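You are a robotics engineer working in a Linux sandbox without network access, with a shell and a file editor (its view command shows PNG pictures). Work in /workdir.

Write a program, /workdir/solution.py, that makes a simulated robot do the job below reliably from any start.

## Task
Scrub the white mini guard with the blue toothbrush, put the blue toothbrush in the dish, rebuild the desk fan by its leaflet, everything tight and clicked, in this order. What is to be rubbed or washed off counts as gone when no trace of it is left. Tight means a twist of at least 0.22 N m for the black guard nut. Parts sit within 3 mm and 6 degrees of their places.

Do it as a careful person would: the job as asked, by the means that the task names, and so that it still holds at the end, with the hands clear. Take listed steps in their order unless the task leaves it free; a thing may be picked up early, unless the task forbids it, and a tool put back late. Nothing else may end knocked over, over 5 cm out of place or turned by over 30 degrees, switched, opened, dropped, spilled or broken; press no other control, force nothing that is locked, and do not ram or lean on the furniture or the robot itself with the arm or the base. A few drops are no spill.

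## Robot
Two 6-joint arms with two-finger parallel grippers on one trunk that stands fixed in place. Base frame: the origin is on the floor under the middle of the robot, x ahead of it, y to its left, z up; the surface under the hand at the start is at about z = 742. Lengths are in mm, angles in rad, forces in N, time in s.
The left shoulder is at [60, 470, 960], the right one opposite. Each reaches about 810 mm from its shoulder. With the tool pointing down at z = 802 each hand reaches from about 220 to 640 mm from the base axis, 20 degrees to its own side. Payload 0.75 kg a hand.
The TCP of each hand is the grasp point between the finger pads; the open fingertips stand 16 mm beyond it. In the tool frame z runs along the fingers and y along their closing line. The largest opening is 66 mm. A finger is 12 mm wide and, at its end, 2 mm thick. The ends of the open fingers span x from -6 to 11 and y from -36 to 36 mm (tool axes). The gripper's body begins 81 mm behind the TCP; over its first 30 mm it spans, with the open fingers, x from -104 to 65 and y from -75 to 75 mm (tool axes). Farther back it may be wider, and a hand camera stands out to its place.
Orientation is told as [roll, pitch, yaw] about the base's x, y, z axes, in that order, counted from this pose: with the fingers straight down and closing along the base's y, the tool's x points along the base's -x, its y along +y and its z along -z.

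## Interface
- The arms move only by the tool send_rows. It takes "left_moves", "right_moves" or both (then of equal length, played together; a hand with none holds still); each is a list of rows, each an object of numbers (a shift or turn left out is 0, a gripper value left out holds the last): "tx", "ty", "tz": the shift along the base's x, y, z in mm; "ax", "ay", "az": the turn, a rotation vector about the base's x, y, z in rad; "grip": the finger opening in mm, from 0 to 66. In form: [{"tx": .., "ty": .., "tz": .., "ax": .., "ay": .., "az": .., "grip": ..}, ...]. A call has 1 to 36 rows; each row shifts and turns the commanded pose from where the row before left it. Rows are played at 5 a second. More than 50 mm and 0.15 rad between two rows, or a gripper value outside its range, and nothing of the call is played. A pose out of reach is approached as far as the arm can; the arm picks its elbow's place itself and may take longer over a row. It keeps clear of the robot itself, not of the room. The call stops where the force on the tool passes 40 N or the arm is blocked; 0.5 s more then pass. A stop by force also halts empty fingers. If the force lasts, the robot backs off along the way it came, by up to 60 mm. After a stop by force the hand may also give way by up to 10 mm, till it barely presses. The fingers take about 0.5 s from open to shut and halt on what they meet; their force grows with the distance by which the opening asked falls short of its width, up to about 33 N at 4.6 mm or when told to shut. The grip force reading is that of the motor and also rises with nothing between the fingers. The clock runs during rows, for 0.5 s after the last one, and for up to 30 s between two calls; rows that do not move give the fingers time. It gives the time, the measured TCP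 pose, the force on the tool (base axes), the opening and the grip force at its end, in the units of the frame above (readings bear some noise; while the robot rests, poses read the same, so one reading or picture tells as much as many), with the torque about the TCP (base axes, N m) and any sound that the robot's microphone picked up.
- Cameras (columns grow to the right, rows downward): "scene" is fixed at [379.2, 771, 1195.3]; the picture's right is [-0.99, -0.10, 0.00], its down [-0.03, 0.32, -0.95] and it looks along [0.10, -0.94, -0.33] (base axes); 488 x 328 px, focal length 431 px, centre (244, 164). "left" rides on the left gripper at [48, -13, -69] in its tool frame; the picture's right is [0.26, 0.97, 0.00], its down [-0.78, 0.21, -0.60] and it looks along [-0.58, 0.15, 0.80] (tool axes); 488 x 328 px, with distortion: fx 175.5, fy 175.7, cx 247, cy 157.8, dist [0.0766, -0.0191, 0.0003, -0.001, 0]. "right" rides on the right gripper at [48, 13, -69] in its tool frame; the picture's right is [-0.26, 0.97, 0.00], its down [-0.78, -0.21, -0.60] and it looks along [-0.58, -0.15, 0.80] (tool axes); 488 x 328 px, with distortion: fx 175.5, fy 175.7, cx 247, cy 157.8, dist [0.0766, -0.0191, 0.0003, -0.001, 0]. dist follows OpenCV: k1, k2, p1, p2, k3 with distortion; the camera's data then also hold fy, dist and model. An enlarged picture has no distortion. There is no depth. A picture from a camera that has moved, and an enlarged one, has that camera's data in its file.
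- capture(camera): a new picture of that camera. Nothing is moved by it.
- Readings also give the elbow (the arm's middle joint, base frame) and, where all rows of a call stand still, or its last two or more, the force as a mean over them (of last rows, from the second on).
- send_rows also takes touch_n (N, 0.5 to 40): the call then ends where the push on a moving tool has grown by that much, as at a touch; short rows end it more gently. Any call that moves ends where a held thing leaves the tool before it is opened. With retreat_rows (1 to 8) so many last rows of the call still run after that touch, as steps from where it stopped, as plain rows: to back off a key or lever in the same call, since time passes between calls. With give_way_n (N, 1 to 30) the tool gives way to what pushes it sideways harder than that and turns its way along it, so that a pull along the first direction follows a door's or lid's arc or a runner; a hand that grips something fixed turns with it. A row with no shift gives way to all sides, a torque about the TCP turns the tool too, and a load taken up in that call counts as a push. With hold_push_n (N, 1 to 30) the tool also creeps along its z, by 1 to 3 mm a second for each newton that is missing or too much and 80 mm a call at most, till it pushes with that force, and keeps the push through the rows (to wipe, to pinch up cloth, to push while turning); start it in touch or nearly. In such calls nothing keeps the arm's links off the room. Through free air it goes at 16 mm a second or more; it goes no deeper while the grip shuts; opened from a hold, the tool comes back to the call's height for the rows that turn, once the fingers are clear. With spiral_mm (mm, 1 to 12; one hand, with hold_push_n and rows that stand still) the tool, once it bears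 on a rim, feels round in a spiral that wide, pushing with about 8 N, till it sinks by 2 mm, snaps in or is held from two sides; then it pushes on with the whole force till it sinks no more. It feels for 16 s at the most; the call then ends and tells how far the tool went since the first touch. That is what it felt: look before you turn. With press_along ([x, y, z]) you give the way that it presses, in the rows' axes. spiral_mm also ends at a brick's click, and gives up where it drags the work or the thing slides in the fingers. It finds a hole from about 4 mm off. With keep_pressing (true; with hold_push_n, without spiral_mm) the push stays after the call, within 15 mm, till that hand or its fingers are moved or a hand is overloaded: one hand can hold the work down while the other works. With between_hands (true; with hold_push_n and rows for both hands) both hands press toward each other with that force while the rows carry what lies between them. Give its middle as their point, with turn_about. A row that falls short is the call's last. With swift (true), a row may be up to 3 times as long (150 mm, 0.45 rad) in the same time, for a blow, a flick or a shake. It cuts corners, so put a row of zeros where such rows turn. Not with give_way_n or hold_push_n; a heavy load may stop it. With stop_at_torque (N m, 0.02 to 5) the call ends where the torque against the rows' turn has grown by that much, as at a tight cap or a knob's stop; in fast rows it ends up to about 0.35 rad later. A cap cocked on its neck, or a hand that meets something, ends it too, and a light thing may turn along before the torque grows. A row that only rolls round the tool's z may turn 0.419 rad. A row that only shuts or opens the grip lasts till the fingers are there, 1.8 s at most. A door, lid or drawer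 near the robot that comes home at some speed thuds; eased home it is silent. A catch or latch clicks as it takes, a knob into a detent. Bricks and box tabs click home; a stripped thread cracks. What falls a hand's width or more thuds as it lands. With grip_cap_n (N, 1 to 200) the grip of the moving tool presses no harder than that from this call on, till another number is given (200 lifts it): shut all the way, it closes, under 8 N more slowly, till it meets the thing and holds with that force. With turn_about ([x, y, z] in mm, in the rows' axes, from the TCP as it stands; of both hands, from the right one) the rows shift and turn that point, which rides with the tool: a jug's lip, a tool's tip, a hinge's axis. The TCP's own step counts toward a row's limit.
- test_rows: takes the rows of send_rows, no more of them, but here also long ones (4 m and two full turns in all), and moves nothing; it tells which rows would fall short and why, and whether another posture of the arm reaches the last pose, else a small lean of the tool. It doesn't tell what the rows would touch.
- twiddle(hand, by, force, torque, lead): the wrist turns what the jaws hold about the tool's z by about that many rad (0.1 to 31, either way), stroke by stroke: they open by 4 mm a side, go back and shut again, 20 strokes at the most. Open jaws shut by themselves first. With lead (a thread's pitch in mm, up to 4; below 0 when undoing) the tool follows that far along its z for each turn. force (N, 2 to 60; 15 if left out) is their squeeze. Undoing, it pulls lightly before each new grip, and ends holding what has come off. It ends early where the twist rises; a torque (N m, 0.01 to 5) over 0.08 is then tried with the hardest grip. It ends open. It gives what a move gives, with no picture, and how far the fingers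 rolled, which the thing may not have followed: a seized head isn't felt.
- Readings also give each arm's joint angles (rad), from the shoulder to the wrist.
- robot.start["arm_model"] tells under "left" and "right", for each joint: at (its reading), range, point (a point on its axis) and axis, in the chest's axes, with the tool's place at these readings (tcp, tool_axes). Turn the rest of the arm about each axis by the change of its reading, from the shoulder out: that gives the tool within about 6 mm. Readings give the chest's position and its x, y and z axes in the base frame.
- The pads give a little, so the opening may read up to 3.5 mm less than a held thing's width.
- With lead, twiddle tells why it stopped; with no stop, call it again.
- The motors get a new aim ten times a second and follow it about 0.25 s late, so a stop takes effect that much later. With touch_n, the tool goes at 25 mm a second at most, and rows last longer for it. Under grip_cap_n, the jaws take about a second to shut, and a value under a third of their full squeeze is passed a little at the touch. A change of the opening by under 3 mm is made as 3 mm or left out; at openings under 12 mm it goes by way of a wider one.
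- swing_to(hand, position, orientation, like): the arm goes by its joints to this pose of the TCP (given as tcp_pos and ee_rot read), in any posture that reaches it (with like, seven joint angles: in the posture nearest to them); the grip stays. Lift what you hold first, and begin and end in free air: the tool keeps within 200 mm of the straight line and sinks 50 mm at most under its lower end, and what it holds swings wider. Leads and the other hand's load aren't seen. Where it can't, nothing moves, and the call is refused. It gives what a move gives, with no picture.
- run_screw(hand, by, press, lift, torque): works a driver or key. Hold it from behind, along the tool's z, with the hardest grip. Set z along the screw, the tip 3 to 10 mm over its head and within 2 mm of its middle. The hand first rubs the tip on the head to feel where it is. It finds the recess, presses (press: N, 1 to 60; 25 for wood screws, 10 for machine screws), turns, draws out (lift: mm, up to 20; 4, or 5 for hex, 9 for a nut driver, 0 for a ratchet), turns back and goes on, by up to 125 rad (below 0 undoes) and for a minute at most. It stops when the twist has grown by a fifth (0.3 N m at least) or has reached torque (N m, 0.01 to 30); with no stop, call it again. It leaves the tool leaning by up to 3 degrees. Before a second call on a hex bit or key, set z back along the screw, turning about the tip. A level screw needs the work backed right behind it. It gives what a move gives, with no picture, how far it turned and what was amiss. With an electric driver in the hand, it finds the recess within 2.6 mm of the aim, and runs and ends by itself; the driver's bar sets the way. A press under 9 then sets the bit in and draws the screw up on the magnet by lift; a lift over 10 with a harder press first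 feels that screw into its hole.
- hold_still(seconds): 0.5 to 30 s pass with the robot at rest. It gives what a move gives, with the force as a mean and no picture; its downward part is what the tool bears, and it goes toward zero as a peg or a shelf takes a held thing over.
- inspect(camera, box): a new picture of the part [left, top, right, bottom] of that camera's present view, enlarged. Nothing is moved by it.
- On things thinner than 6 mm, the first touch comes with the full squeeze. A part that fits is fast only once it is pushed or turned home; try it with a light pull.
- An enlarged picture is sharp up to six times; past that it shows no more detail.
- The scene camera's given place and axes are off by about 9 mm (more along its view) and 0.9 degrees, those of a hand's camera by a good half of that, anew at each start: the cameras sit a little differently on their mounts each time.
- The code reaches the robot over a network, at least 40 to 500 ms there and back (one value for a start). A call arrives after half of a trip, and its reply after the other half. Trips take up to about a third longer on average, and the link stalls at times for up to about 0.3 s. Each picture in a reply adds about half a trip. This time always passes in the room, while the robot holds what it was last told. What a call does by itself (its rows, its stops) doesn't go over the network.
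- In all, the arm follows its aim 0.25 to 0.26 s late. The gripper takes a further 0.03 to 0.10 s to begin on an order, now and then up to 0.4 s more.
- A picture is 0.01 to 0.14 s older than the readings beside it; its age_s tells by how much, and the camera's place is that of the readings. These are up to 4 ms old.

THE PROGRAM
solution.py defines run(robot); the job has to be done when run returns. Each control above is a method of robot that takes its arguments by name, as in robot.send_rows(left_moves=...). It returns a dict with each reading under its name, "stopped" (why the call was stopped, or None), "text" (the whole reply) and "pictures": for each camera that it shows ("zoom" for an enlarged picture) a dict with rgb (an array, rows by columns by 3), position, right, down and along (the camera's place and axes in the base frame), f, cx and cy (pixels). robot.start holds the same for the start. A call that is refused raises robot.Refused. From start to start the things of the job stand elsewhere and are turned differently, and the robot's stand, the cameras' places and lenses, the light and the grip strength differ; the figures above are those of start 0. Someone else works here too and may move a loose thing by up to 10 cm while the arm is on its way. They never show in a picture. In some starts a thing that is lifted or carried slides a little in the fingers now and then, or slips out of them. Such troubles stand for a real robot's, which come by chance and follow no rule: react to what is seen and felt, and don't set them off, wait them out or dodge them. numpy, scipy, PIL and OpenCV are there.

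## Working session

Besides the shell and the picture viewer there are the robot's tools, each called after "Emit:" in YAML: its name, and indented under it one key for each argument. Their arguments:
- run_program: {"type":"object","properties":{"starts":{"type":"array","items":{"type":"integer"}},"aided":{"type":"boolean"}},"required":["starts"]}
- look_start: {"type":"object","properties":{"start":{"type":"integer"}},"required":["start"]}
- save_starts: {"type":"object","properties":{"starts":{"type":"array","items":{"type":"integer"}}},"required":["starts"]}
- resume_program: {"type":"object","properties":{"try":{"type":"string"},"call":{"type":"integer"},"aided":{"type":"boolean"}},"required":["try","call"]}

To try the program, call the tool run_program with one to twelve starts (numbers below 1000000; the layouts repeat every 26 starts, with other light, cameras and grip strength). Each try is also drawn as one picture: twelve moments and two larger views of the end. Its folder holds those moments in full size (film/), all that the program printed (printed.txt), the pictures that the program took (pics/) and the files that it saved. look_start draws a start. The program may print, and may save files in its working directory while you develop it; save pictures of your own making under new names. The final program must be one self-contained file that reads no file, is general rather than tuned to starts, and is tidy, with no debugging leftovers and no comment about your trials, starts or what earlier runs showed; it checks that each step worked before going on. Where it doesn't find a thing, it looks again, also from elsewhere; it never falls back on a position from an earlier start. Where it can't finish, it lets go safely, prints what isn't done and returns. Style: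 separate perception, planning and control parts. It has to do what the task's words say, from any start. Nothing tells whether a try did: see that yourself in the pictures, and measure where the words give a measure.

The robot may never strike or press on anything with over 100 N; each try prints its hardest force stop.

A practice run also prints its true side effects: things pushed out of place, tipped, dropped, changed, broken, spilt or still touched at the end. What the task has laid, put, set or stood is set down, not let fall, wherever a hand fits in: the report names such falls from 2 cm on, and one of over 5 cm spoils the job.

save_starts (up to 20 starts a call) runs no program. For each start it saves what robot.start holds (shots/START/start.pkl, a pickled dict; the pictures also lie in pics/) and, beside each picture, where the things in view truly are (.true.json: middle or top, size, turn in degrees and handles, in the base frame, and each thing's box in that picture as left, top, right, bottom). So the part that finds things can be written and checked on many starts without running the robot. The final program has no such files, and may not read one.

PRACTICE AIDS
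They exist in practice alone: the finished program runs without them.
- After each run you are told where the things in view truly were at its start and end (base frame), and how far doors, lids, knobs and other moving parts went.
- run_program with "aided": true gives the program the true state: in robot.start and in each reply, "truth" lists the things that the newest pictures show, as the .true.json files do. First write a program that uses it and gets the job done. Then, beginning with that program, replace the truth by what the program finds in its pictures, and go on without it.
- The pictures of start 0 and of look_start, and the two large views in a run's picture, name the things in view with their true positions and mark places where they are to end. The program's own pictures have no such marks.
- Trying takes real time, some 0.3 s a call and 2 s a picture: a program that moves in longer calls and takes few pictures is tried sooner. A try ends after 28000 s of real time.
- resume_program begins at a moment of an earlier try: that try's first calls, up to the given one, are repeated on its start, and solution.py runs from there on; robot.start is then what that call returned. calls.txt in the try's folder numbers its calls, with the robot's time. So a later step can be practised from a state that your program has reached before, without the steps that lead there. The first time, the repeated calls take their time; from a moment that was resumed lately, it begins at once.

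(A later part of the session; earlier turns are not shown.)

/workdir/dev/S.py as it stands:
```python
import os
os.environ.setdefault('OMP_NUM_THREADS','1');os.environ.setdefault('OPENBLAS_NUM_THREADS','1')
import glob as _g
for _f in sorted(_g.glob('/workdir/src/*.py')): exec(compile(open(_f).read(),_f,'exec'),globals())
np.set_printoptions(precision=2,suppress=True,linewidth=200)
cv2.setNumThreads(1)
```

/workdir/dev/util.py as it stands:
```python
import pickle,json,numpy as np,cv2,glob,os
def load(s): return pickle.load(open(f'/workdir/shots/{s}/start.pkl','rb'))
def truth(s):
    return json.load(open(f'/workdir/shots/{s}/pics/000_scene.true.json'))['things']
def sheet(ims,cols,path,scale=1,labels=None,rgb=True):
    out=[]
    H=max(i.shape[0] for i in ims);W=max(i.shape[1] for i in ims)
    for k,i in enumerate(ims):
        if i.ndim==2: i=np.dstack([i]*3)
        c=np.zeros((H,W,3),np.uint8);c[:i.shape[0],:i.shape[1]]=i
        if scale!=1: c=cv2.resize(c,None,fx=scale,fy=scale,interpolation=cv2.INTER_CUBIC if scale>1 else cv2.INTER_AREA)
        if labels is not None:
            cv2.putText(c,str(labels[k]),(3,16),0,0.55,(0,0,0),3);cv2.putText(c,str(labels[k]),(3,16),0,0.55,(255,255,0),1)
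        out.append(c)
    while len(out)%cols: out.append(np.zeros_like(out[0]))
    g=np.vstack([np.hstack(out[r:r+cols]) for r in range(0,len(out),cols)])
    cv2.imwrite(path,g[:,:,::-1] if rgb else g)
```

```bash
cd /workdir; cat src/80_job.py
```

```text
# ======================================================================
# Control: the job
# ======================================================================

SHAFT_TIP, BOSS_TOP, STUD_TOP = 49.0, 19.5, 9.0
NUT_LOOSE, NUT_TIGHT, IMPELLER_LOOSE, CAP_LOOSE = 10.0, 2.7, 21.0, 42.5
NUT_PITCH, NUT_STROKE, FINAL_TWIST = 1.5, 5.6, 0.37
IN_DISH = raised(BRUSH.lying, 3)


class Job:
    """The steps of the task. Each one starts from how things stand, so that it can be tried again."""

    TRIES = 8

    def __init__(self, robot):
        self.hands = Hands(robot)
        self.bench, self.planner, self.link = self.hands.bench, self.hands.planner, self.hands.link
        self.left, self.right = self.hands.arms.values()
        self.gauged = {}
        self.dusty_level = None

    def steps(self):
        return [("find the things", self.hands.get_bearings),
                ("scrub the white guard", self.scrub),
                ("put the toothbrush in the dish", self.stow_brush),
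                ("clear the small parts from round the motor", self.clear_motor),
                ("mount the white guard", self.mount_white_guard),
                ("tighten the guard nut", self.mount_nut),
                ("click the impeller on", self.mount_impeller),
                ("mount the teal guard", self.mount_teal_guard),
                ("click the far rim cap on", functools.partial(self.mount_cap, 1)),
                ("click the near rim cap on", functools.partial(self.mount_cap, -1))]

    def run(self):
        to_do = self.steps()
        while to_do and self.persist(*to_do[0]):
            to_do.pop(0)
        self.persist("clear the hands", self.clear_hands)
        print("Not done: " + "; ".join(name for name, _ in to_do) if to_do else "The job is done.")

    def persist(self, name, step):
        for attempt in range(self.TRIES):
            try:
                if attempt:
                    self.hands.recover()
                step()
                return True
            except Trouble as trouble:
                print(f"Trying to {name}: {trouble}.")
        return False

    def clear_hands(self):
        for arm in (self.left, self.right):
            if arm.load is self.bench.brush:
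                self.stow_brush()
            elif arm.load is not None:
                self.hands.put_back(arm.load)
        for arm in (self.left, self.right):
            self.hands.park(arm)

    def locate(self, thing):
        if thing.lost:
            self.hands.search(thing)

    def fetch(self, thing, seat, sides=SIDES):
        """Gets a thing into a hand that can bring it to its seat; returns that hand and the pose to leave it in."""
        self.hands.put_back(thing)
        self.locate(thing)
        for _ in range(4):
            leg, final = self.planner.next_leg(thing, seat, sides)
            arm = self.hands.pick(thing, leg)
            if final:
                return arm, leg.end
            self.hands.set_down(arm, leg.end)
        raise Trouble(f"the {thing.part.name} gets no nearer to its place")

    # ---- the brush

    @property
    def brush_bed(self):
        return self.bench.dish.pose @ IN_DISH

    def scrub(self):
        """The left hand holds the guard and turns it, since the brush would drag it along."""
        guard = self.bench.white
        self.hands.put_back(guard)
        self.locate(guard)
        if leg := self.planner.scrubbing_leg():
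            self.hands.set_down(self.hands.pick(guard, leg), leg.end)
        for _ in range(14):
            if not (dusty := self.dusty_sectors()):
                return
            self.grip_brush()
            leg, strokes = self.planner.scrubbing_hold(self.right.grasp, dusty)
            self.hands.turn_in_place(self.hands.pick(guard, leg), inverse(leg.start) @ leg.end)
            for stroke in strokes:
                self.rub([guard.pose @ inverse(leg.end) @ T for T in stroke.ends])
            self.hands.release(self.hands.use("left"), guard.pose)
        raise Trouble("the dust does not come off")

    def dusty_sectors(self):
        guard, arm = self.bench.white, self.hands.use("left")
        levels = np.full(SECTORS, math.nan)
        for turn in (0.0, 0.9, -0.9):
            self.hands.face(arm, guard.pose[:3, 3], 250, turn, 0.0, 0.17)
            self.hands.match(guard, [self.hands.glance(arm, guard)], leeway(5, 0.5, 0.02, 0.08), 16)
            levels = np.where(np.isnan(levels), dustiness(arm.close_up(guard.pose[:3, 3], 76), guard.pose), levels)
            if np.isfinite(levels).all():
                self.dusty_level = self.dusty_level or np.median(levels)
                return np.flatnonzero(levels > 0.55 * self.dusty_level).tolist()
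        raise Trouble("part of the white guard can't be seen")

    def grip_brush(self):
        """Sees to it that the right hand holds the brush firmly by its head, the bristles standing out."""
        brush, arm = self.bench.brush, self.right
        if arm.load is not brush:
            self.fetch(brush, self.brush_bed, [arm.side])
        self.hands.check_grasp(arm)
        slid = apply(arm.grasp, [2.5, 0, 16]) - BRUSH_HEAD
        say('   grasp',slid,'%.2f'%math.asin(-arm.grasp[0,2])) #DEV
        if abs(slid[0]) > 7 or abs(slid[2]) > 3.5 or abs(arm.grasp[0, 2] - 0.05) > 0.33:
            self.hands.put_back(brush)
            raise Trouble("the toothbrush has slid in the fingers")

    def rub(self, ends, force=4.5, count=14):
        """Brushes to and fro between two poses of the brush."""
        arm = self.right
        near, far = (T @ arm.grasp for T in ends)
        self.hands.travel(arm, raised(near, 25))
        arm.reach(raised(near, 8), 8, 2)
        arm.line(near, 4)
        joints = [arm.kin.joints(T) for T in between(near, far, 9, 1) + between(far, near, 9, 1)]
        arm.send(arm.aims(np.tile(joints, (count, 1)) + force * arm.yielding()))
        say('   rub',difference(arm.pose,near)[:3],arm.reading('ft_force'),'tilt %.2f'%tilt_of(ends[0]),difference(self.left.pose,self.bench.white.pose@self.left.grasp)[:3]) #DEV
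        arm.line(raised(near, 25), 8)

    def stow_brush(self):
        brush, dish, arm = self.bench.brush, self.bench.dish, self.hands.use("right")
        if arm.load is not brush:
            self.locate(brush)
            if self.brush_in_dish():
                return
            self.fetch(brush, self.brush_bed, [arm.side])
        self.locate(dish)
        self.hands.face(arm, dish.middle, 260)
        self.hands.match(dish, [self.hands.glance(arm, dish)], leeway(4, 0.5, 0.003, 0.03))
        self.hands.set_down(arm, min(alike(DISH, dish.pose, 2), key=lambda T: strain(arm.kin, T @ IN_DISH @ arm.grasp)) @ IN_DISH)
        self.hands.measure(arm, brush, leeway(4, 3, 0.05, 0.04))
        if not self.brush_in_dish():
            raise Trouble("the toothbrush does not lie in the dish")

    def brush_in_dish(self):
        ends = apply(inverse(self.bench.dish.pose) @ self.bench.brush.pose, [(-93, 0, 23), (93, 0, 14)])
        return (np.abs(ends) < [110, 24, 22]).all()

    # ---- the fan

    def gauge(self, base):
        """Has each hand measure a part that others are to be mounted on."""
        for side in SIDES:
            self.hands.measure(self.hands.use(side), base, leeway(3, 2, 0.005, 0.03))
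            self.gauged[side, base] = base.pose

    def seat(self, base, height, along=0.0):
        """The pose on the motor's top, or on the white guard, that is so high and so far toward the motor's neck."""
        way = math.copysign(1, base.pose[:3, 0] @ self.bench.motor.pose[:3, 0])
        return base.pose @ pose(p=[way * along, 0, height + (MOTOR_TOP if base.part is MOTOR else 0)])

    def mount(self, thing, base, seat, gates):
        """Fetches a part and lowers it onto its seat; returns the arm, which still holds it."""
        arm, end = self.fetch(thing, seat)
        self.hands.fit_on(arm, self.gauged[arm.side, base] @ inverse(base.pose) @ end, gates)
        thing.mounted = True
        return arm

    def confirm(self, arm, thing, seat, height=2.5):
        """Checks that a part sits on its seat, as an arm sees them."""
        thing.mounted = False
        self.hands.measure(arm, thing, leeway(3, 3, 0.03, 0.03))
        off = inverse(seat) @ thing.pose
        turn = abs(wrap(yaw_of(off), thing.part.period)) if thing.part.period else 0
        if norm(off[:2, 3]) > 3 or abs(off[2, 3]) > height or max(tilt_of(off), turn) > 0.09:
            raise Trouble(f"the {thing.part.name} does not sit in its place")
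        thing.mounted = True

    def clear_motor(self):
        bench = self.bench
        cover = np.vstack([placed(WHITE_GUARD.solids, self.seat(bench.motor, 0)),
                           placed(TEAL_GUARD.solids, self.seat(bench.motor, TAB_TOP))])
        seats = [self.seat(bench.motor, NUT_LOOSE)] + [self.seat(bench.motor, CAP_LOOSE, s * PIN_REACH) for s in BOTH]
        for thing, seat in zip([bench.nut, *bench.caps], seats):
            self.hands.put_back(thing)
            self.locate(thing)
            if leg := self.planner.clearing_leg(thing, seat, cover):
                self.hands.set_down(self.hands.pick(thing, leg), leg.end)
        self.gauge(bench.motor)

    def mount_white_guard(self):
        guard, motor = self.bench.white, self.bench.motor
        seat = self.seat(motor, 0)
        if not guard.mounted:
            self.hands.release(self.mount(guard, motor, seat, [BOSS_TOP, STUD_TOP]))
        self.confirm(self.hands.use("right"), guard, seat)

    def mount_nut(self):
        nut, motor = self.bench.nut, self.bench.motor
        if not nut.mounted:
            self.hands.release(self.mount(nut, motor, self.seat(motor, NUT_LOOSE), [BOSS_TOP - NUT_LOOSE]))
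        arm = self.hands.use("right")
        self.confirm(arm, nut, self.seat(motor, (NUT_LOOSE + NUT_TIGHT) / 2), 6.5)
        self.run_nut_down(arm)
        self.tighten_nut(arm)
        nut.pose = self.seat(motor, NUT_TIGHT)
        self.confirm(arm, nut, nut.pose)
        self.gauge(self.bench.white)

    def over_nut(self, arm, roll):
        """The upright tool pose that grips the nut's top, above the studs, at this roll of the wrist."""
        tips = self.seat(self.bench.motor, STUD_TOP + 3)[:3, 3]
        tips[2] = max(tips[2], self.bench.nut.pose[2, 3] + 6)
        return pose(tool_rotation(bearing(tips - arm.kin.shoulder) - roll), tips + 16 * UP)

    def approach_nut(self, arm, roll):
        arm.set_fingers(66)
        self.hands.travel(arm, raised(self.over_nut(arm, roll), 45))
        arm.reach(raised(self.over_nut(arm, roll), 16), 10, 1.5)
        arm.line(self.over_nut(arm, roll), 6)

    def grip_nut(self, arm, roll, force):
        arm.settle(self.over_nut(arm, roll), 0.8)
        arm.relax()
        arm.set_fingers(0, force)
        if abs(arm.opening - NUT.width) > 3:
            arm.set_fingers(66)
            raise Trouble("the fingers have missed the nut")

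    def run_nut_down(self, arm):
        """Spins the nut in a light grip until it bears; the open fingers go back outside the studs."""
        nut = self.bench.nut
        self.approach_nut(arm, -NUT_STROKE / 2)
        for _ in range(12):
            self.grip_nut(arm, -NUT_STROKE / 2, 12)
            stopped = arm.roll(NUT_STROKE, 0.41, stop_at_torque=0.15)
            if stopped:
                arm.relax()
            arm.set_fingers(66)
            if stopped or arm.roll(-NUT_STROKE, 0.41):
                arm.line(raised(arm.pose, 30))
                return
            nut.pose = raised(nut.pose, -NUT_PITCH * NUT_STROKE / (2 * math.pi))
        raise Trouble("the nut turns without getting tight")

    def tighten_nut(self, arm):
        self.approach_nut(arm, -1.0)
        self.grip_nut(arm, -1.0, 200)
        twist = 0.0
        for _ in range(35):
            stopped = arm.roll(0.04 if twist > 0.12 else 0.08, 0.04)
            twist = arm.reading("moment")[2]
            if stopped or twist > FINAL_TWIST:
                break
        above_studs = arm.pose[2, 3] - 16 > self.seat(self.bench.motor, STUD_TOP - 1)[2, 3]
        arm.relax()
        arm.set_fingers(66)
        arm.line(raised(arm.pose, 45))
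        if twist < 0.8 * FINAL_TWIST or not above_studs:
            raise Trouble("the nut is not tight yet")

    def click_home(self, thing):
        """Presses a mounted part down until it snaps: in the grip first, then with the fingertips."""
        def snapped():
            return "snap" in "".join(self.link.sounds).rpartition("pop")[2]

        if arm := self.hands.holder(thing):
            arm.press(19, snapped)
            self.hands.release(arm)
        if snapped():
            return
        side, touch = self.planner.fingertip_press(thing)
        arm = self.hands.use(side)
        arm.set_fingers(0)
        self.hands.travel(arm, raised(touch, 15))
        arm.reach(raised(touch, 4), 6)
        arm.line(raised(touch, -2), 3)
        arm.press(34, snapped)
        arm.line(raised(arm.pose, 25))
        if not snapped():
            raise Trouble(f"the {thing.part.name} has not clicked")

    def mount_impeller(self):
        impeller, motor = self.bench.impeller, self.bench.motor
        if not impeller.mounted:
            self.link.sounds.clear()
            self.mount(impeller, motor, self.seat(motor, IMPELLER_LOOSE), [SHAFT_TIP - IMPELLER_LOOSE])
        self.click_home(impeller)

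    def mount_teal_guard(self):
        guard, white = self.bench.teal, self.bench.white
        seat = self.seat(white, TAB_TOP)
        if not guard.mounted:
            self.hands.release(self.mount(guard, white, seat, [16]))
        self.confirm(self.hands.use("right"), guard, seat)

    def mount_cap(self, end):
        cap, white = self.bench.caps[end < 0], self.bench.white
        if not cap.mounted:
            self.link.sounds.clear()
            self.mount(cap, white, self.seat(white, CAP_LOOSE, end * PIN_REACH), [11.5])
        self.click_home(cap)


def run(robot):
    Job(robot).run()
```

```bash
cd /workdir; cat src/12_solids.py src/35_parts.py src/38_bench.py
```

```text
def solid(bottom, top, x=0.0, y=0.0, half=(0, 0), r=0.0, hole=-1e6):
    """An upright prism: a rectangle of these half sizes grown by r, hollow out to `hole`."""
    return [x, y, 0.0, *half, hole, r, bottom, top]


def block(xs, ys, top):
    return solid(-50, top, sum(xs) / 2, sum(ys) / 2, ((xs[1] - xs[0]) / 2, (ys[1] - ys[0]) / 2))


def placed(solids, T):
    """Upright prisms that hold these solids once they are moved by T."""
    out = np.array(solids, float)
    half_height, slant = (out[:, 8] - out[:, 7]) / 2, norm(T[2, :2])
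    middle = apply(T, np.column_stack([out[:, :2], out[:, 7] + half_height]))
    rise = abs(T[2, 2]) * half_height + out[:, 3:5] @ np.abs(T[2, :2]) + slant * out[:, 6]
    out[:, :2], out[:, 2], out[:, 7], out[:, 8] = middle[:, :2], yaw_of(T), middle[:, 2] - rise, middle[:, 2] + rise
    return out


def outline(solids):
    """Points round the top and bottom of each solid."""
    points = []
    for x, y, _, half_x, half_y, _, r, bottom, top in solids:
        out = spokes(4 * math.ceil(0.8 + r / 16))
        points += [np.sign(out) * [half_x, half_y, 0] + r * out + [x, y, z] for z in (bottom, top)]
    return np.vstack(points)


def gaps(points, solids):
    """For each solid, its distance from the nearest of the points; negative if one is inside."""
    x, y, yaw, half_x, half_y, hole, r, bottom, top = solids.T
    dx, dy, z = points[:, :1] - x, points[:, 1:2] - y, points[:, 2:]

    def corner(a, b):
        return np.where((a > 0) & (b > 0), np.sqrt(a * a + b * b), np.maximum(a, b))

    core = corner(np.abs(dx * np.cos(yaw) + dy * np.sin(yaw)) - half_x, np.abs(dy * np.cos(yaw) - dx * np.sin(yaw)) - half_y)
    return corner(np.maximum(core - r, hole - core), np.maximum(bottom - z, z - top)).min(0)


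# ======================================================================
# Perception: the parts, each with its origin under its middle
# ======================================================================

Grasp = collections.namedtuple("Grasp", "tool cost")


@dataclasses.dataclass(eq=False)
class Part:
    name: str
    radius: float
    height: float
    period: float           # the turn after which it looks the same; 0 if it is round
    pattern: list           # marks by which it is found
    edges: np.ndarray       # edges by which it is measured
    solids: list
    grasps: tuple = ()
    width: float = 0.0      # the fingers' opening when they hold it
    opening: float = 0.0    # their opening when they come and go
    lying: np.ndarray = dataclasses.field(default_factory=pose)    # its pose on a level surface

    def rating(self, fit):
        """How good a fit is; a guard's rings match at any turn, so its tabs must match too."""
        return min(fit.share, fit.turn_share + 0.15) if self.period == math.pi else fit.share


def round_grasps(z, depth, leans, yaws=(0.0,)):
    return tuple(Grasp(pinch([0, 0, z], lean, yaw, depth), 3 * lean ** 2) for lean in leans for yaw in yaws)


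MOTOR_TOP, TAB_TOP, PIN_REACH = 94.5, 38.0, 113.0
SMALL_LEANS = (-0.15, 0, 0.15, 0.3, 0.45, 0.6, 0.75)

MOTOR = Part(
    "motor", 80, 144, 2 * math.pi,
    halo(LIGHT, 0.6, 95, 36, 48, 16) + stripe(LIGHT, 0.5, 38, (62, 70, 78), 3, 22),
    np.vstack([ring(LIGHT, 41.4, MOTOR_TOP, 60, side=FAR), ring(LIGHT, 41.4, MOTOR_TOP, 32, side=NEAR),
               rod(DARK, (0, 0, MOTOR_TOP + 21), (0, 0, MOTOR_TOP + 30), 3, 4)]
              + [rod(DARK, (27 * s, 0, MOTOR_TOP + 1), (27 * s, 0, MOTOR_TOP + 6), 2.5, 2) for s in BOTH]
              + [ring(LIGHT, 2.6, 11.5, 6, 46 * s, 46 * t) for s in BOTH for t in BOTH]),
    [solid(0, 12, half=(58, 58)), solid(0, 66, half=(22, 57)), solid(0, MOTOR_TOP, r=42),
     solid(28, 56, 52, r=12.5), solid(20, 47, 70, r=12.5), solid(9, 37, 86, r=12.5),
     solid(90, 114, r=12), solid(114, 144, r=3), solid(90, 103, half=(27, 0), r=2.5)])

WHITE_GUARD = Part(
    "white mini guard", 122, 38, math.pi,
    halo(LIGHT, 0.5, 3, 31, 44, 10) + halo(LIGHT, 0.4, 3, 19, 5, 6) + stripe(LIGHT, 0.4, 38, (-119, -108, 108, 119), 5, 17),
    np.vstack([ring(LIGHT, 37.1, 2, 48), ring(LIGHT, 100, 36, 48, wire=2.1), ring(LIGHT, 74, 6, 24, wire=1.3)]
              + [flanks(LIGHT, (x, x + 15), 9, TAB_TOP) for x in (103, -118)]
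              + [rod(DARK, (PIN_REACH * s, 0, TAB_TOP), (PIN_REACH * s, 0, 46), 3, 4) for s in BOTH]
              + [ring(DARK, 3.4, 2, 8, 27 * s) for s in BOTH]),
    [solid(0, 3, r=37), solid(3, 7, r=75), solid(6, 20, r=93, hole=78), solid(16, 38, r=102, hole=94)]
    + [solid(33, TAB_TOP, 111 * s, half=(11, 9)) for s in BOTH] + [solid(TAB_TOP, 54, PIN_REACH * s, r=3) for s in BOTH],
    tuple(Grasp(pose(rot_z(0.5 + math.pi * k / 4)) @ pose(rot_y(0.43), [100, 0, 36]) @ pinch([0, 0, 0], lean, s * math.pi / 2, 20),
                8 * lean ** 2) for k in range(4) for s in BOTH for lean in (0, 0.25, 0.5)),
    width=2.1, opening=26)

TEAL_GUARD = Part(
    "teal front guard", 122, 46, math.pi,
    halo(TEAL, 0.4, 3, 100, 109, 16) + stripe(TEAL, 0.5, 3, (-118, -109, 109, 118), 4, 17),
    np.vstack([ring(-TEAL, 14.3, 46, 30), ring(TEAL, 100.3, 2, 48, wire=2.5), ring(TEAL, 74, 25, 16, wire=1.4)]
              + [ring(tone, r, z, 16, PIN_REACH * s, side=side) for s in BOTH
                 for tone, r, z, side in ((TEAL, 9, 4, FAR), (TEAL, 9, 0, NEAR), (-TEAL, 4.1, 4, NEAR))]),
    [solid(0, 12, r=103), solid(10, 22, r=94), solid(20, 28, r=78), solid(26, 33, r=48), solid(32, 46, r=19)]
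    + [solid(0, 4, PIN_REACH * s, r=9) for s in BOTH],
    round_grasps(41, 3.5, (0, 0.3, 0.45, 0.6, 0.7, 0.8, 0.9), np.arange(12) * math.pi / 12), width=36, opening=58)

IMPELLER = Part(
    "yellow impeller", 24, 40, 0,
    halo(YELLOW, 0.4, 20, 66, 84, 24) + halo(YELLOW, 0.5, 38, 10, 100, 12),
    np.vstack([ring(LIGHT, 18, 40, 24, side=NEAR), ring(DARK, 15.8, 40), ring(LIGHT, 10.1, 40, 24), ring(DARK, 3.3, 40, 12)]),
    [solid(0, 40, r=18), solid(1, 22, r=76)],
    round_grasps(33, 6, (0, 0.2, 0.4, 0.55, 0.7, 0.8, 0.9)), width=34.3, opening=56)

NUT = Part(
    "black guard nut", 24, 14, 0,
    halo(BLACK, 0.3, 13, 17, 27, 16) + halo(BLACK, 0.15, 13, 16, 3, 8) + halo(GREY, 0.1, 13, 17, 27, 8),
    drum(BLACK, 20.8, 0, 14, 48), [solid(0, 14, r=21)],
    round_grasps(9, 2.5, SMALL_LEANS), width=40.6, opening=53)

CAP = Part(
    "orange rim cap", 12, 16, 0,
    halo(ORANGE, 0.45, 15, 4, 16) + halo(RED, 0.16, 15, 4, 16),
    drum(ORANGE, 7.9, 0, 15), [solid(0, 16, r=8)],
    round_grasps(10.5, 3, SMALL_LEANS), width=14.8, opening=26)

BRUSH_HEAD = np.array([85.0, 0.0, 8.7])
BRISTLE_TIP = np.array([94.0, 0.0, 3.0])

BRUSH_SECTIONS = [(-92, 23.5, 1.9, 1.6), (-82, 23.6, 4.4, 3.1), (-70, 23.8, 6.0, 4.4), (-55, 23.9, 7.1, 4.8),
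                  (-31, 23.8, 5.9, 4.4), (-9, 24.0, 6.9, 3.8), (10, 23.7, 5.0, 3.6), (21, 21.7, 3.5, 3.2),
                  (32, 17.3, 3.4, 2.9), (40, 14.5, 3.5, 2.9), (56, 13.8, 3.9, 2.5), (68, 13.5, 6.4, 2.5), (87, 13.3, 6.5, 2.7)]

BRUSH = Part(
    "blue toothbrush", 98, 28, 2 * math.pi,
    stripe(BLUE, 0.9, 20, (-80, -60, -40, -20, 0), 3, 14) + stripe(BLUE, 0.9, 11, (45, 68, 84), 1.5, 14)
    + marks(BLUE, 0.8, 20, [(-82, 0), (84, 0), (-42, 5), (-42, -5)], [(-106, 0), (108, 0), (42, 6), (42, -6)]),
    np.vstack([spine(BLUE, BRUSH_SECTIONS, 5), ring(BLUE, 5.5, 14, 16, 88.5)[[-3, -2, -1, 0, 1, 2]],
               ring(BLUE, 1.0, 23.2, 8, -93.3)[3:5]]),
    [solid(20, 28, x, half=(6, 0), r=6) for x in (-83, -59, -35, -11, 13)]
    + [solid(12, 23, 35, half=(6, 0), r=4), solid(11, 17, 55, half=(6, 0), r=4), solid(3, 17, 80, half=(9, 0), r=6)],
    tuple(Grasp(pinch(BRUSH_HEAD, lean, math.pi), 20 * abs(lean - 0.03)) for lean in np.arange(0.1, -0.3, -0.07)),
    width=11.0, opening=28, lying=pose(rot_y(-0.11), [0, 0, -9]))

DISH = Part(
    "dish", 116, 13, math.pi,
    stripe(LIGHT, 0.4, 3, (-90, -45, 0, 45, 90), 17, 35)
    + marks(LIGHT, 0.4, 3, [(99 * s, 10 * t) for s in BOTH for t in BOTH], [(119 * s, 10 * t) for s in BOTH for t in BOTH]),
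    np.vstack([rod(LIGHT, (-100, 28 * s, 12), (100, 28 * s, 12), 1.3, 12) for s in BOTH]
              + [rod(LIGHT, (111 * s, -20, 12), (111 * s, 20, 12), 1.3, 5) for s in BOTH]),
    [solid(0, 3, half=(110, 27)), solid(0, 13, half=(100, 17), r=13, hole=7)])

BRUSH_REST = [solid(0, 6, -26, half=(47, 13)), solid(0, 19, -66, half=(4, 13)), solid(0, 19, 10, half=(4, 13))]

# The leaflets and the other jobs' gear stand round the mat; both are given from the motor.
MAT = np.array([[-170.0, -185.0], [350.0, 420.0]])
SURROUNDINGS = [block((foot + step, 600), ys, 1.75 * next_step)
                for foot, ys in ((348, (-112, 316)), (196, (447, 900)))
                for step, next_step in itertools.pairwise((0, 15, 35, 60, 85, 115, 160))]
SURROUNDINGS += [block((-170, 55), (432, 900), 30), solid(0, 9, 120, 467, r=35), solid(0, 68, 120, 467, r=27),
                 solid(0, 150, 120, 467, r=12), block((-60, 600), (570, 900), 105),
                 block((-10, 600), (-900, -210), 10), block((-10, 600), (-900, -360), 80)]
ROBOT_STAND = block((-300, 182), (-700, 700), 835)


# ======================================================================
# Perception: what lies where
# ======================================================================

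@dataclasses.dataclass(eq=False)
class Thing:
    part: Part
    pose: np.ndarray = None
    came_from: np.ndarray = None
    lost: bool = False
    mounted: bool = False

    @property
    def middle(self):
        return apply(self.pose, 0.6 * self.part.height * UP)


class Bench:
    """The things of the job, as they were last seen."""

    AREA = np.array([[200.0, -500.0], [870.0, 480.0]])

    def __init__(self):
        self.things = [Thing(part) for part in (MOTOR, WHITE_GUARD, TEAL_GUARD, IMPELLER, BRUSH, DISH, NUT, CAP, CAP)]
        self.motor, self.white, self.teal, self.impeller, self.brush, self.dish, self.nut, *self.caps = self.things
        self.plane = np.array([0.0, 0.0, TABLE_Z])
        self.fixtures = np.array([ROBOT_STAND])

    def floor(self, p):
        return self.plane @ [p[0] - 500, p[1], 1]

    def standing(self, p, yaw=0.0):
        return upright([p[0], p[1], self.floor(p)], yaw)

    def solids(self, *without):
        return np.vstack([self.fixtures] + [placed(t.part.solids, t.pose) for t in self.things
                                            if t.pose is not None and t not in without])

    def on_mat(self, points):
        if self.motor.pose is None:
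            return True
        offset = points[..., :2] - self.motor.pose[:2, 3]
        return ((offset > MAT[0]) & (offset < MAT[1])).all(-1)

    def behind_motor(self, eye, points):
        """Which of these points near the table the motor hides from an eye."""
        if self.motor.pose is None:
            return np.False_
        start, ray = points - self.motor.pose[:3, 3], eye - points
        passes = [norm((start + ray * (z - start[..., 2:]) / ray[..., 2:])[..., :2]) for z in (45, 70, MOTOR_TOP)]
        return (np.min(passes, axis=0) < 48) & (start[..., 2] < 30)

    def find(self, thing, mosaic, views, allowed):
        """Looks for a thing in a mosaic and measures it in the views; tells whether it was there."""
        part = thing.part
        twins = [t.pose for t in self.things if t.part is part and t is not thing and t.pose is not None]
        yaws = np.arange(0, part.period, 6 / part.radius) if part.period else [0.0]
        best, found = 0.23, None
        for score, guess in mosaic.matches(part.pattern, yaws, 4, allowed):
            if score > max(0.52, best):
                clear = [view for view in views if not self.behind_motor(view.eye, apply(guess, part.height * UP))]
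                fit = fit_edges(part.edges, guess, clear or views, leeway(4, 2, 0.005, 0.04 if part.period else 0.001), 10)
                worth = score ** 2 * part.rating(fit)
                if worth > best and all(norm(difference(fit.pose, twin)[:3]) > 12 for twin in twins):
                    best, found = worth, fit.pose
        if found is not None:
            thing.pose = found
        return found is not None

    def take_stock(self, wide, narrow):
        """Finds the things that are still missing in the views of a survey."""
        mosaic = Mosaic(wide, *self.AREA, self.plane[2], self.behind_motor)
        for thing in self.things:
            if thing.pose is None:
                self.find(thing, mosaic, narrow, self.on_mat)
        return [t for t in self.things if t.pose is None]

    def furnish(self):
        """Sets the table's plane and the fixed obstacles, once every thing has been found."""
        feet = np.array([t.pose[:3, 3] for t in (self.motor, self.white, self.teal, self.impeller, self.nut)])
        rows = np.vstack([np.column_stack([feet[:, :2] - [500, 0], np.ones(len(feet))]), 120 * np.eye(3)[:2]])
        self.plane = np.linalg.lstsq(rows, np.r_[feet[:, 2], 0, 0], rcond=None)[0]
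        self.fixtures = np.vstack([ROBOT_STAND, placed(SURROUNDINGS, upright(self.motor.pose[:3, 3])),
                                   placed(BRUSH_REST, self.brush.pose)])


SECTORS = 8


def dustiness(view, guard):
    """For each sector of the white guard's floor, how much its picture varies along the spokes."""
    levels = []
    for k in range(SECTORS):
        angles = (k + np.linspace(0.14, 0.86, 70)) * 2 * math.pi / SECTORS
        points = apply(guard, np.arange(45, 68, 0.5)[:, None, None] * np.array([heading(a) for a in angles]) + 4 * UP)
        grey, seen = view.sample(view.log_colour, points).mean(-1), view.shows(points)
        grey = ndimage.uniform_filter(grey, 2)
        levels.append(np.abs(grey[4:] - grey[:-4])[seen[4:]].mean() if seen.mean() > 0.4 else math.nan)
    return np.array(levels)
```

```bash
cd /workdir; cat dev/spy.py; cat build.sh; cat dev/ed.py; cat dev/sm.py; cat dev/tr.sh; cat dev/rows.py
```

```text
"""dev-only tracing: trace.txt, fit overlays (fits/), views.pkl (jpeg), checkpoints (ck.pkl)"""
import pickle,time,os,sys,glob,json,numpy as np,cv2,math,traceback
np.set_printoptions(precision=1,suppress=True,linewidth=200)
def install(G,resume=None,stop=None,exp=None,troubles=4):
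    cv2.setNumThreads(1)
    S=dict(n=0,t=0,job=None,fit=0,depth=0);f=open('trace.txt','w',buffering=1);os.makedirs('fits',exist_ok=True);data=open('data.pkl','wb')
    def say(*a): print('%d %.0f'%(S['n'],S['t']),*a,file=f)
    def dump(*a): pickle.dump(a,data);data.flush()
    def pr(*a):
        say('!!',*a);S['tr']=S.get('tr',0)+1
        if S['tr']>=troubles and not exp: raise SystemExit
    G['print']=pr;G['say']=say
    six=lambda d:' '.join('%.1f'%x for x in d[:3])+' /'+' '.join('%.0f'%(x*1e3) for x in d[3:])
    call0=G['Link'].call
    def call(self,name,**k):
        r=call0(self,name,**k);S['n']+=1;S['t']=r.get('time',S['t'])
        if r.get('stopped') or r.get('heard'): say('**',name,r.get('stopped'),r.get('heard'))
        if name=='send_rows' and S['job']: dump('rows',S['n'],k,{x:y for x,y in r.items() if x not in('text','pictures','truth')},{h:a.command for h,a in S['job'].hands.arms.items()})
        return r
    def state(job):
        b=job.bench;ix=lambda t:None if t is None else b.things.index(t)
        return dict(things=[{k:v for k,v in t.__dict__.items() if k!='part'} for t in b.things],plane=b.plane,fixtures=b.fixtures,dusty=job.dusty_level,
             gauged={(s,ix(t)):v for (s,t),v in job.gauged.items()},arms={h:(a.kin.joint_error,a.kin.mount_error,a.command,a.lead,ix(a.load),a.grasp) for h,a in job.hands.arms.items()})
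    G['Link'].call=call
    v0=G['View'].__init__
    def vinit(self,p,kin,op):
        v0(self,p,kin,op);self.n=S['n'];dump('view',S['n'],dict(p,rgb=cv2.imencode('.png',self.rgb)[1]),kin.sign,op)
    G['View'].__init__=vinit
    fit0=G['fit_edges'];parts=[p for p in G.values() if isinstance(p,G['Part'])]
    def fit(E,T,V,fr,reach=8.):
        r=fit0(E,T,V,fr,reach);nm=next((p.name for p in parts if p.edges is E),'?');who=sys._getframe(2).f_code.co_name
        dump('fit',S['n'],nm,T,[v.n for v in V],fr,reach,r.pose,r.share,who)
        say('  fit',nm.split()[0],who,'%.2f/%.1f'%r[1:],'at',r.pose[:3,3],'d',six(G['difference'](r.pose,T)));return r
    G['fit_edges']=fit
    def wrap(owner,name,before=None,after=None):
        g=G[name] if owner is None else getattr(G[owner],name);static=owner and isinstance(G[owner].__dict__[name],staticmethod)
        def w(*a,**k):
            if before: before(*a,**k)
            n=S['n'];r=g(*a,**k);S['used']=S['n']-n
            if after: after(r,*a,**k)
            return r
        if owner is None: G[name]=w
        else: setattr(G[owner],name,staticmethod(w) if static else w)
    def cal(r,V,K): say('cal %.2f'%r,*[np.r_[k.joint_error*1e3,k.mount_error[:3]] for k in K]);dump('cal',[(k.sign,k.joint_error,k.mount_error) for k in K])
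    wrap(None,'calibrate',after=cal)
    wrap(None,'dustiness',after=lambda r,*a:say('  dust',(r*100).round()))
    wrap('Hands','pick',lambda s,t,l:say('pick',t.part.name,l.side,'cost %.0f lean %.2f'%(l.cost,math.acos(-(l.start@l.grasp.tool)[2,2])),l.start[:3,3],'->',l.end[:3,3]))
    wrap('Hands','take',after=lambda r,s,a,*x:say('  took',a.opening))
    for n in('set_down','turn_in_place','search','recover','fit_on'): wrap('Hands',n,lambda *a,n=n,**k:say(n))
    wrap('Hands','descend',after=lambda r,a,g,*x:say('  descend',r,six(G['difference'](a.pose,g)),a.reading('ft_force')))
    wrap('Arm','settle',after=lambda r,a,T,tol=.6,tries=8:tol<1 and say('  settle',S['used'],six(G['difference'](a.pose,T))))
    wrap('Arm','relax',lambda a:say('  relax',sys._getframe(2).f_code.co_name,a.pose[:3,3],a.reading('ft_force'),a.reading('moment')[2]))
    def ck(job,name,step):
        say('=====',name,'cpu %.0f'%time.process_time());dump('ck',S['n'],S['t'],name,state(job))
        if stop and stop in name: raise SystemExit
    wrap('Job','persist',ck)
    def run(robot):
        if resume:
            D=records(resume[0]);c=[d for d in D if d[0]=='ck' and resume[1] in d[3]][0];st=c[4];S['n']=c[1]
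            robot.start['pictures']=[d for d in D if d[0]=='start'][0][1]
        dump('start',robot.start['pictures'])
        job=S['job']=G['Job'](robot)
        if resume:
            b=job.bench;b.plane,b.fixtures,job.dusty_level=st['plane'],st['fixtures'],st['dusty']
            for t,d in zip(b.things,st['things']): t.__dict__.update(d)
            job.gauged={(s,b.things[i]):v for (s,i),v in st['gauged'].items()}
            for h,a in job.hands.arms.items():
                a.kin.joint_error,a.kin.mount_error,a.command,a.lead,i,a.grasp=st['arms'][h];a.load=None if i is None else b.things[i]
            cal(0,0,[a.kin for a in job.hands.arms.values()]);steps=job.steps();i=[n for n,_ in steps].index(c[3]);job.steps=lambda:steps[i:];job.left.pause();[a.anchor() for a in job.hands.arms.values()]
        try:
            if exp: exec(compile(open('/workdir/dev/'+exp).read(),exp,'exec'),dict(G,job=job,S=S,D=D if resume else None,six=six))
            else: job.run()
        except SystemExit: pass
        except Exception: say('CRASH',traceback.format_exc(-3));print('CRASH')
    G['run']=run
def records(run):
    f=open(glob.glob(f'/workdir/runs/{run}*/data.pkl')[0] if not os.path.exists(f'/workdir/runs/{run}') else f'/workdir/runs/{run}/data.pkl','rb');D=[]
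    while True:
        try: D.append(pickle.load(f))
        except Exception: return D
#!/bin/bash
# ./build.sh final | ./build.sh [install args, e.g. "resume=('027_start14','impeller'),stop='teal'"]
cd /workdir
if [ "$1" = final ]; then cat src/*.py | grep -v '#DEV$' > solution.py; else
(echo "import os;os.environ['OMP_NUM_THREADS']=os.environ['OPENBLAS_NUM_THREADS']='1'"; cat src/*.py; echo "import sys;sys.path.insert(0,'/workdir/dev');import spy;spy.install(globals(),$1)") > solution.py; fi
mkdir -p /tmp/chk && cd /tmp/chk && python3 /workdir/solution.py
import glob
def F(k): return glob.glob(f'/workdir/src/{k}*.py')[0] if str(k).isdigit() else '/workdir/'+k
def sub(f,a,b):
    f=F(f);s=open(f).read();assert s.count(a)==1,(f,a,s.count(a));open(f,'w').write(s.replace(a,b))
def span(f,a,b,new):
    f=F(f);s=open(f).read();i=s.index(a);j=s.index(b,i) if b else len(s);open(f,'w').write(s[:i]+new+s[j:])
"""summary of runs: steps, troubles, stops"""
import sys,glob,re
for f in sorted(glob.glob(f'/workdir/runs/{sys.argv[1]}*/trace.txt')):
    L=open(f).read().split('\n');print('#',f.split('/')[-2],'L%d'%(int(f.split('start')[1].split('/')[0])%26),'rubs',sum('   rub' in l for l in L),'holds',sum('turn_in_place' in l for l in L),'steps',*[l.split()[0] for l in L if '=====' in l])
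    for i,l in enumerate(L):
        if 'CRASH' in l: print('\n'.join(L[i:])[-700:])
        elif '!!' in l or '**' in l and 'None snap' not in l and 'torque grew' not in l:
            l=re.sub(r'Trying to (\w+)[^:]*:',r'\1:',l).replace('; the commanded pose is now the measured one','').replace('send_rows ','').replace('stopped in ','').replace(' (the readings are from after the stop)','').replace(' the ',' ').replace(' None','')
            print('  ',l[:110])
# tr.sh RUN n1 n2
awk -v a=$2 -v b=$3 '$1>=a && $1<=b' /workdir/runs/$1/trace.txt | awk '{k=$1" "$3" "$4" "$5; if(k==p && $3=="fit"){c++} else {if(c)print "   (+"c" fits)"; c=0; print}; p=k}' | sed 's/  */ /g; s/\[ /[/g' | cut -c1-140
"""RUN side n1 n2: per call tool pose, lead, force"""
from rec import *
R=Run(sys.argv[1]);h=sys.argv[2];a,b=map(int,sys.argv[3:5])
k=R.K[1 if h=='right' else -1];arm=Arm.__new__(Arm);arm.kin=k
for n,d in R.rows.items():
    if a<=n<=b and h+'_moves' in d[2]:
        T=R.tool(n,h);C=R.cmd(n,h);q=k.joints(T);sag,band=arm.sag_and_band(q);r=d[3]
        print(n,len(d[2][h+'_moves']),'%.1f,%.1f,%.1f'%tuple(T[:3,3]),'j3 %.2f j6 %.2f'%(q[2],q[5]),'R%.0f/%.0f'%(norm(k.wrist(T)),norm(k.wrist(k.forward(k.joints(C)-k.joint_error)))),'lead',*((k.joints(C)-sag-q)*1e3).round().astype(int),'F',*np.round(r[h+'_ft_force']).astype(int),'M',r[h+'_moment'][2],'w',r[h+'_gripper_width'],(r['stopped'] or '')[30:60],r.get('heard') or '')
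print('band',(band*1e3).round())
```

```bash
cd /workdir; cat dev/dry.py; cat dev/dryall.sh
```

```text
"""offline dry run with an ideal mock robot: python3 dry.py [seed=N] layouts..."""
import S as M,sys,time
from plantest import *
class Mock:
    class Refused(Exception): pass
    def __init__(s):
        s.T={h:pose(tool_rotation(0),[300,450*g,1010]) for h,g in zip(SIDES,BOTH)};s.w=dict(left=66,right=66);s.t=0;s.n=0;s.hit={};s.start=dict(s.read(),pictures=load(0)['pictures'])
    def read(s,**k):
        s.t+=.8;s.n+=1;r=dict(stopped=None,time=s.t)
        for h,T in s.T.items(): r.update({h+'_tcp_pos':T[:3,3],h+'_ee_rot':Rotation.from_matrix(T[:3,:3]@TOOL_DOWN).as_euler('xyz'),h+'_gripper_width':s.w[h],h+'_ft_force':np.zeros(3),h+'_moment':[0,0,.4]})
        return dict(r,**k)
    def hold_still(s,seconds): return s.read()
    def send_rows(s,stop_at_torque=None,**k):
        names=[];f=sys._getframe()
        while f: names.append(f.f_code.co_name);th=f.f_locals.get('thing') if f.f_code.co_name=='take' else locals().get('th');f=f.f_back
        for h in SIDES:
            a=s.job.hands.arms[h];b=s.job.bench;rows=k.get(h+'_moves',[]);s.t+=.2*len(rows)
            things=[('fix',b.fixtures)]+[(t.part.name.split()[0],placed(t.part.solids,t.pose)) for t in b.things if t is not a.load and not(t is b.brush and s.job.hands.holder(t))]
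            for r in rows:
                s.T[h]=T=nudged(s.T[h],np.array([r.get(x,0) for x in('tx','ty','tz','ax','ay','az')],float))
                if 'grip' in r: s.w[h]=r['grip'] or (th.part.width if th else NUT.width if 'regrip_nut' in names else 0)
                q=a.kin.joints(T)
                if norm(a.kin.wrist(T))>605.5 or (q<a.kin.LOW-[.05,.05,.03,.1,.15,.1]).any() or (q>a.kin.HIGH+.08).any(): s.hit[h[0]+':limit:'+s.step]=tuple(q.round(1).tolist())
                if 'travel' in names:
                    j=a.kin.chain(q)[1]
                    for n,so in things:
                        for tag,g in (('',gaps(apply(T,a.points),so).min()+(9 if n=='fix' and a.load is b.brush else 0)),('arm',gaps(np.linspace(j[2],j[3],12),so).min()-35)):
                            if g<3: key=f'{h[0]}{tag}:{n}:{s.step}';s.hit[key]=min(s.hit.get(key,9),round(g))
        return s.read(stopped='torque' if stop_at_torque else None,heard='snap' if 'press' in names and not any(a.load for a in s.job.hands.arms.values()) else None)
M.Arm.sag_and_band=lambda s,q:(np.zeros(6),np.full(6,1e-6));M.Arm.picture=M.Arm.enlarged=lambda s,*a:None
M.say=lambda *a:0;M.fit_edges=lambda E,T,*a:Fit(raised(T,2.4*(sys._getframe(3).f_code.co_name=='confirm' and E is not NUT.edges)),1.,1.)
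rub0=M.Job.rub;per0=M.Job.persist;pick0=M.Hands.pick
def dry(s,seed):
    r=Mock();job=r.job=M.Job(r);b=layout(s);dust=np.ones(8);log=[]
    if seed:
        rng=np.random.default_rng(seed*100+s);t=b.things[rng.integers(1,9)]
        for _ in range(300):
            T=b.standing(t.pose[:3,3]+rng.uniform(40,100)*heading(rng.uniform(0,7)),yaw_of(t.pose)+rng.uniform(-.5,.5))
            if gaps(apply(T,outline(t.part.solids)),b.solids(t)).min()>5: t.pose=T;log.append('[%s %s]'%(t.part.name.split()[0],T[:2,3].round()));break
    def bearings():
        for t,u in zip(job.bench.things,b.things): t.pose=u.pose
        job.bench.plane,job.bench.fixtures=b.plane,b.fixtures
        for h,a in job.hands.arms.items(): a.command=r.T[h]
    job.hands.get_bearings=bearings;M.dustiness=lambda *a:dust.copy()
    def rub(j,ends,*a): dust[int(bearing(apply(inverse(j.bench.white.pose)@ends[0],BRISTLE_TIP))%(2*math.pi)/(math.pi/4))]=0;rub0(j,ends,*a)
    def per(j,name,step): r.step=name.split()[0]+name.split()[2][:3];return per0(j,name,step)
    def pick(h,t,l): log.append('%s%s%s'%(t.part.name.replace('black','nut')[:2],l.side[0].upper(),'%.0f'%l.cost if l.cost>0 else ''));return pick0(h,t,l)
    M.Job.rub,M.Job.persist,M.Hands.pick=rub,per,pick;M.Job.TRIES=1;M.print=lambda x:x.startswith('Try') and log.append(x);t0=time.time();job.run()
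    print(s,' '.join(log).replace('whL ','w'),r.hit or '','%.0fs/%.0f'%(r.t,time.time()-t0),flush=True)
    return job
seed=0
for a in sys.argv[1:]*(__name__=='__main__'):
    if '=' in a: seed=int(a[5:])
    else: dry(int(a),seed)
cd /workdir/dev; python3 dry.py $1 $(seq 0 12) > /tmp/a 2>&1 & python3 dry.py $1 $(seq 13 25) >/tmp/b 2>&1; wait; cat /tmp/a /tmp/b
```

```bash
cd /workdir; python3 -c "
import pickle
d=pickle.load(open('shots/0/start.pkl','rb'))
print([k for k in d.keys()])
"; python3 dev/sm.py 046; cat dev/rec.py | head -50; cat dev/plantest.py | head -40
```

```text
['stopped', 'text', 'time', 'left_tcp_pos', 'left_ee_rot', 'left_ft_force', 'left_moment', 'left_gripper_width', 'left_finger_force', 'left_joint angles', 'left_elbow', 'right_tcp_pos', 'right_ee_rot', 'right_ft_force', 'right_moment', 'right_gripper_width', 'right_finger_force', 'right_joint angles', 'right_elbow', 'chest position', 'chest axes', 'pictures', 'arm_model']
# 046_start55 L3 rubs 10 holds 8 steps 0 74 555 578 648 687
   258 451 !! scrub: toothbrush has slid in fingers.
   342 617 !! scrub: toothbrush has slid in fingers.
   485 873 !! scrub: toothbrush has slid in fingers.
   757 1321 !! tighten: fingers have missed nut.
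   782 1366 !! tighten: fingers have missed nut.
   831 1450 !! tighten: fingers have missed nut.
   855 1493 !! tighten: fingers have missed nut.
# 046_start56 L4 rubs 0 holds 0 steps 0 74
   139 166 !! scrub: blue toothbrush is not where it was.
   228 286 !! scrub: toothbrush has slid in fingers.
   294 385 !! scrub: toothbrush has slid in fingers.
   362 487 !! scrub: toothbrush has slid in fingers.
   429 587 !! scrub: toothbrush has slid in fingers.
   496 688 !! scrub: toothbrush has slid in fingers.
   562 786 !! scrub: toothbrush has slid in fingers.
# 046_start57 L5 rubs 10 holds 10 steps 0 74 472 496 585 626 752 836 873 921 959
   960 1578 !! The job is done.
# 046_start59 L7 rubs 8 holds 4 steps 0 74 521 545 620 663 819 880
   78 95 !! scrub: white mini guard is not where it was.
   222 353 !! scrub: toothbrush has slid in fingers.
   243 379 ** row 3 (right hand): held thing left tool
   243 379 !! scrub: right hand was stopped: row 3 (right hand): held thing left tool.
   284 428 ** row 3 (right hand): held thing left tool
   284 428 !! scrub: right hand was stopped: row 3 (right hand): held thing left tool.
   344 510 !! scrub: toothbrush has slid in fingers.
   425 658 !! scrub: toothbrush has slid in fingers.
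   900 1378 !! mount: teal front guard does not sit in fingers as it should.
# 046_start60 L8 rubs 8 holds 4 steps 0 74 346 369 437 476 618 672 708 743 780
   234 442 !! scrub: toothbrush has slid in fingers.
   781 1324 !! The job is done.
# 046_start72 L20 rubs 8 holds 4 steps 0 74 364 387 430 486 697 755 789 852 900
   271 491 !! scrub: toothbrush has slid in fingers.
   284 513 !! scrub: blue toothbrush is not where it was.
   643 1029 !! tighten: nut is not tight yet.
   901 1383 !! The job is done.
"""load a dev run: R=Run('027_start14'); R.views {n:View}; R.fits; R.rows; R.show(ns)"""
from S import *
from util import *
from logs import draw,top,side,ortho,groups,tri
import spy,sys
PARTS={p.name:p for p in list(globals().values()) if isinstance(p,Part)}
class Run:
    def __init__(s,run):
        s.D=D=spy.records(run);s.K=K={1:Kinematics('right'),-1:Kinematics('left')}
        for d in D:
            if d[0]=='cal':
                for g,a,b in d[1]: K[g].joint_error,K[g].mount_error=a,b
        s.raw={d[1]:d for d in D if d[0]=='view'};s.fits=[d for d in D if d[0]=='fit'];s.rows={d[1]:d for d in D if d[0]=='rows'};s.cks=[d for d in D if d[0]=='ck']
    def view(s,n):
        d=s.raw[n];v=View(dict(d[2],rgb=cv2.imdecode(d[2]['rgb'],1)),s.K[d[3]],d[4]);v.n=n;return v
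    def views(s,a=0,b=1e9): return [s.view(n) for n in s.raw if a<=n<=b]
    def tool(s,n,h):
        r=s.rows[n][3];k=s.K[1 if h=='right' else -1]
        return k.forward(k.joints(pose(Rotation.from_euler('xyz',r[h+'_ee_rot']).as_matrix()@TOOL_DOWN,r[h+'_tcp_pos']))+k.joint_error)
    def cmd(s,n,h):
        k=s.K[1 if h=='right' else -1];T=s.rows[n][4][h]
        for r in s.rows[n][2].get(h+'_moves',[]): T=nudged(T,np.array([r.get(x,0) for x in('tx','ty','tz','ax','ay','az')],float))
        return k.forward(k.joints(T)+k.joint_error)
    def bench(s,word):
        st=[d for d in s.cks if word in d[3]][0][4];b=Bench();b.plane,b.fixtures=st['plane'],st['fixtures']
        for t,d in zip(b.things,st['things']): t.__dict__.update(d)
        return b
    def show(s,ns,cols=4,w=360,path='/workdir/v/a.png'):
        ims=[];L=[]
        for n in ns:
            F=[f for f in s.fits if f[1]==n and len(f[4])<6]
            f=max(F,key=lambda f:f[8]) if F else None
            for m in (f[4] if f else [n]):
                v=s.view(m);k=w/max(v.rgb.shape[1],v.rgb.shape[0]*1.25)
                ims.append(draw(v,PARTS[f[2]].edges,f[7],k) if f and f[2] in PARTS else cv2.resize(v.rgb,None,fx=k,fy=k,interpolation=cv2.INTER_AREA));L.append(f'{m}'+(' %.2f'%f[8] if f else ''))
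        sheet(ims,min(cols,len(ims)),path,labels=L)
if __name__=='__main__':
    Run(sys.argv[1]).show([int(a) for a in sys.argv[2:]],w=int(os.environ.get('W',360)),cols=int(os.environ.get('C',4)))
from logs import *
import sys,time
def layout(s):
    T={}
    for d in (s,s+26):
      for f in glob.glob(f'/workdir/shots/{d}/pics/000_*.true.json'):
        for t in json.load(open(f))['things']:
            if 'centre' in t and all(norm(np.subtract(t['centre'][:2],o[:2]))>8 for o in T.get(t['name'],[])): T.setdefault(t['name'],[]).append((*t['centre'][:2],math.radians(t.get('yaw',0))))
    b=Bench();te=T['teal front guard'][0];d=T.get('dish',[(te[0]-350,te[1]-10,0)])[0];S=lambda t,a=0:b.standing(t,t[2]+a)
    b.motor.pose=b.standing([d[0]+120,d[1]+25]);b.dish.pose=b.standing(d,math.pi/2);b.teal.pose=S(te,math.pi/2);b.white.pose=S(T['white mini guard'][0],math.pi/2)
    b.brush.pose=S(T['blue toothbrush'][0],math.pi);b.impeller.pose=S(T['yellow impeller'][0]);b.nut.pose=S(T['black guard nut'][0])
    for c,t in zip(b.caps,T['orange rim cap']+[(497,-85,0)]): c.pose=S(t)
    b.furnish();return b
if __name__=='__main__':
  K={h:Kinematics(h) for h in SIDES};PARK={h:pose(tool_rotation(0),[290,-440*K[h].sign,1000]) for h in SIDES}
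  for s in map(int,sys.argv[1:]):
    b=layout(s);P=Planner(b,K);M=raised(b.motor.pose,MOTOR_TOP);t0=time.time();out=[]
    def do(t,leg,tag):
        k=K[leg.side];g=leg.grasp.tool;pts=np.vstack([hand_points(t.part.width),apply(inverse(g),outline(t.part.solids))])
        r0=route(k,PARK[leg.side],backed(leg.start@g,45),hand_points(t.part.opening),b.solids(),742)
        r=route(k,leg.start@g,raised(leg.end@g,20),pts,b.solids(t),742);room=min(gaps(apply(T,pts),b.solids(t)).min() for l in r for T in l)
        out.append(f"{tag}{leg.side[0].upper()}{leg.cost:.0f}/{math.acos(-g[2,2]):.1f}/z{max(T[2,3] for l in r for T in l)-742:.0f}"+(f'/room{room:.0f}' if room<5 and t is not b.brush else '')+('/side' if len(r)>3 else '')+(f'@{leg.end[0,3]-M[0,3]:.0f},{leg.end[1,3]-M[1,3]:.0f}' if leg.end[2,3]<750 and t is not b.brush else ''));t.pose=leg.end
    try:
        sc=[P.stroke('left',HEAD_GRASP.tool,k)[0] for k in range(8)];out.append('scrub%.0f'%max(sc))
        do(b.brush,P.next_leg(b.brush,b.dish.pose@pose(rot_y(-.07),[0,0,-3]))[0],'B')
        cover=np.vstack([placed(WHITE_GUARD.solids,M),placed(TEAL_GUARD.solids,raised(M,38))])
        seats={b.white:M,b.nut:raised(M,10),b.impeller:raised(M,21),b.teal:raised(M,38),b.caps[0]:M@pose(p=[113,0,42]),b.caps[1]:M@pose(p=[-113,0,42])}
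        for t in (*b.caps,b.nut):
            leg=P.clearing_leg(t,seats[t],cover)
            if leg: do(t,leg,'x'+t.part.name[-3])
        for t,S in seats.items():
            for i in range(4):
                leg,fin=P.next_leg(t,S);do(t,leg,dict(w='W',b='N',y='I',t='T',o='C')[t.part.name[0]])
                if fin: break
    except Trouble as e: out.append('TROUBLE '+str(e))
    print(s,*out,'%.0fs'%(time.time()-t0),flush=True)
```

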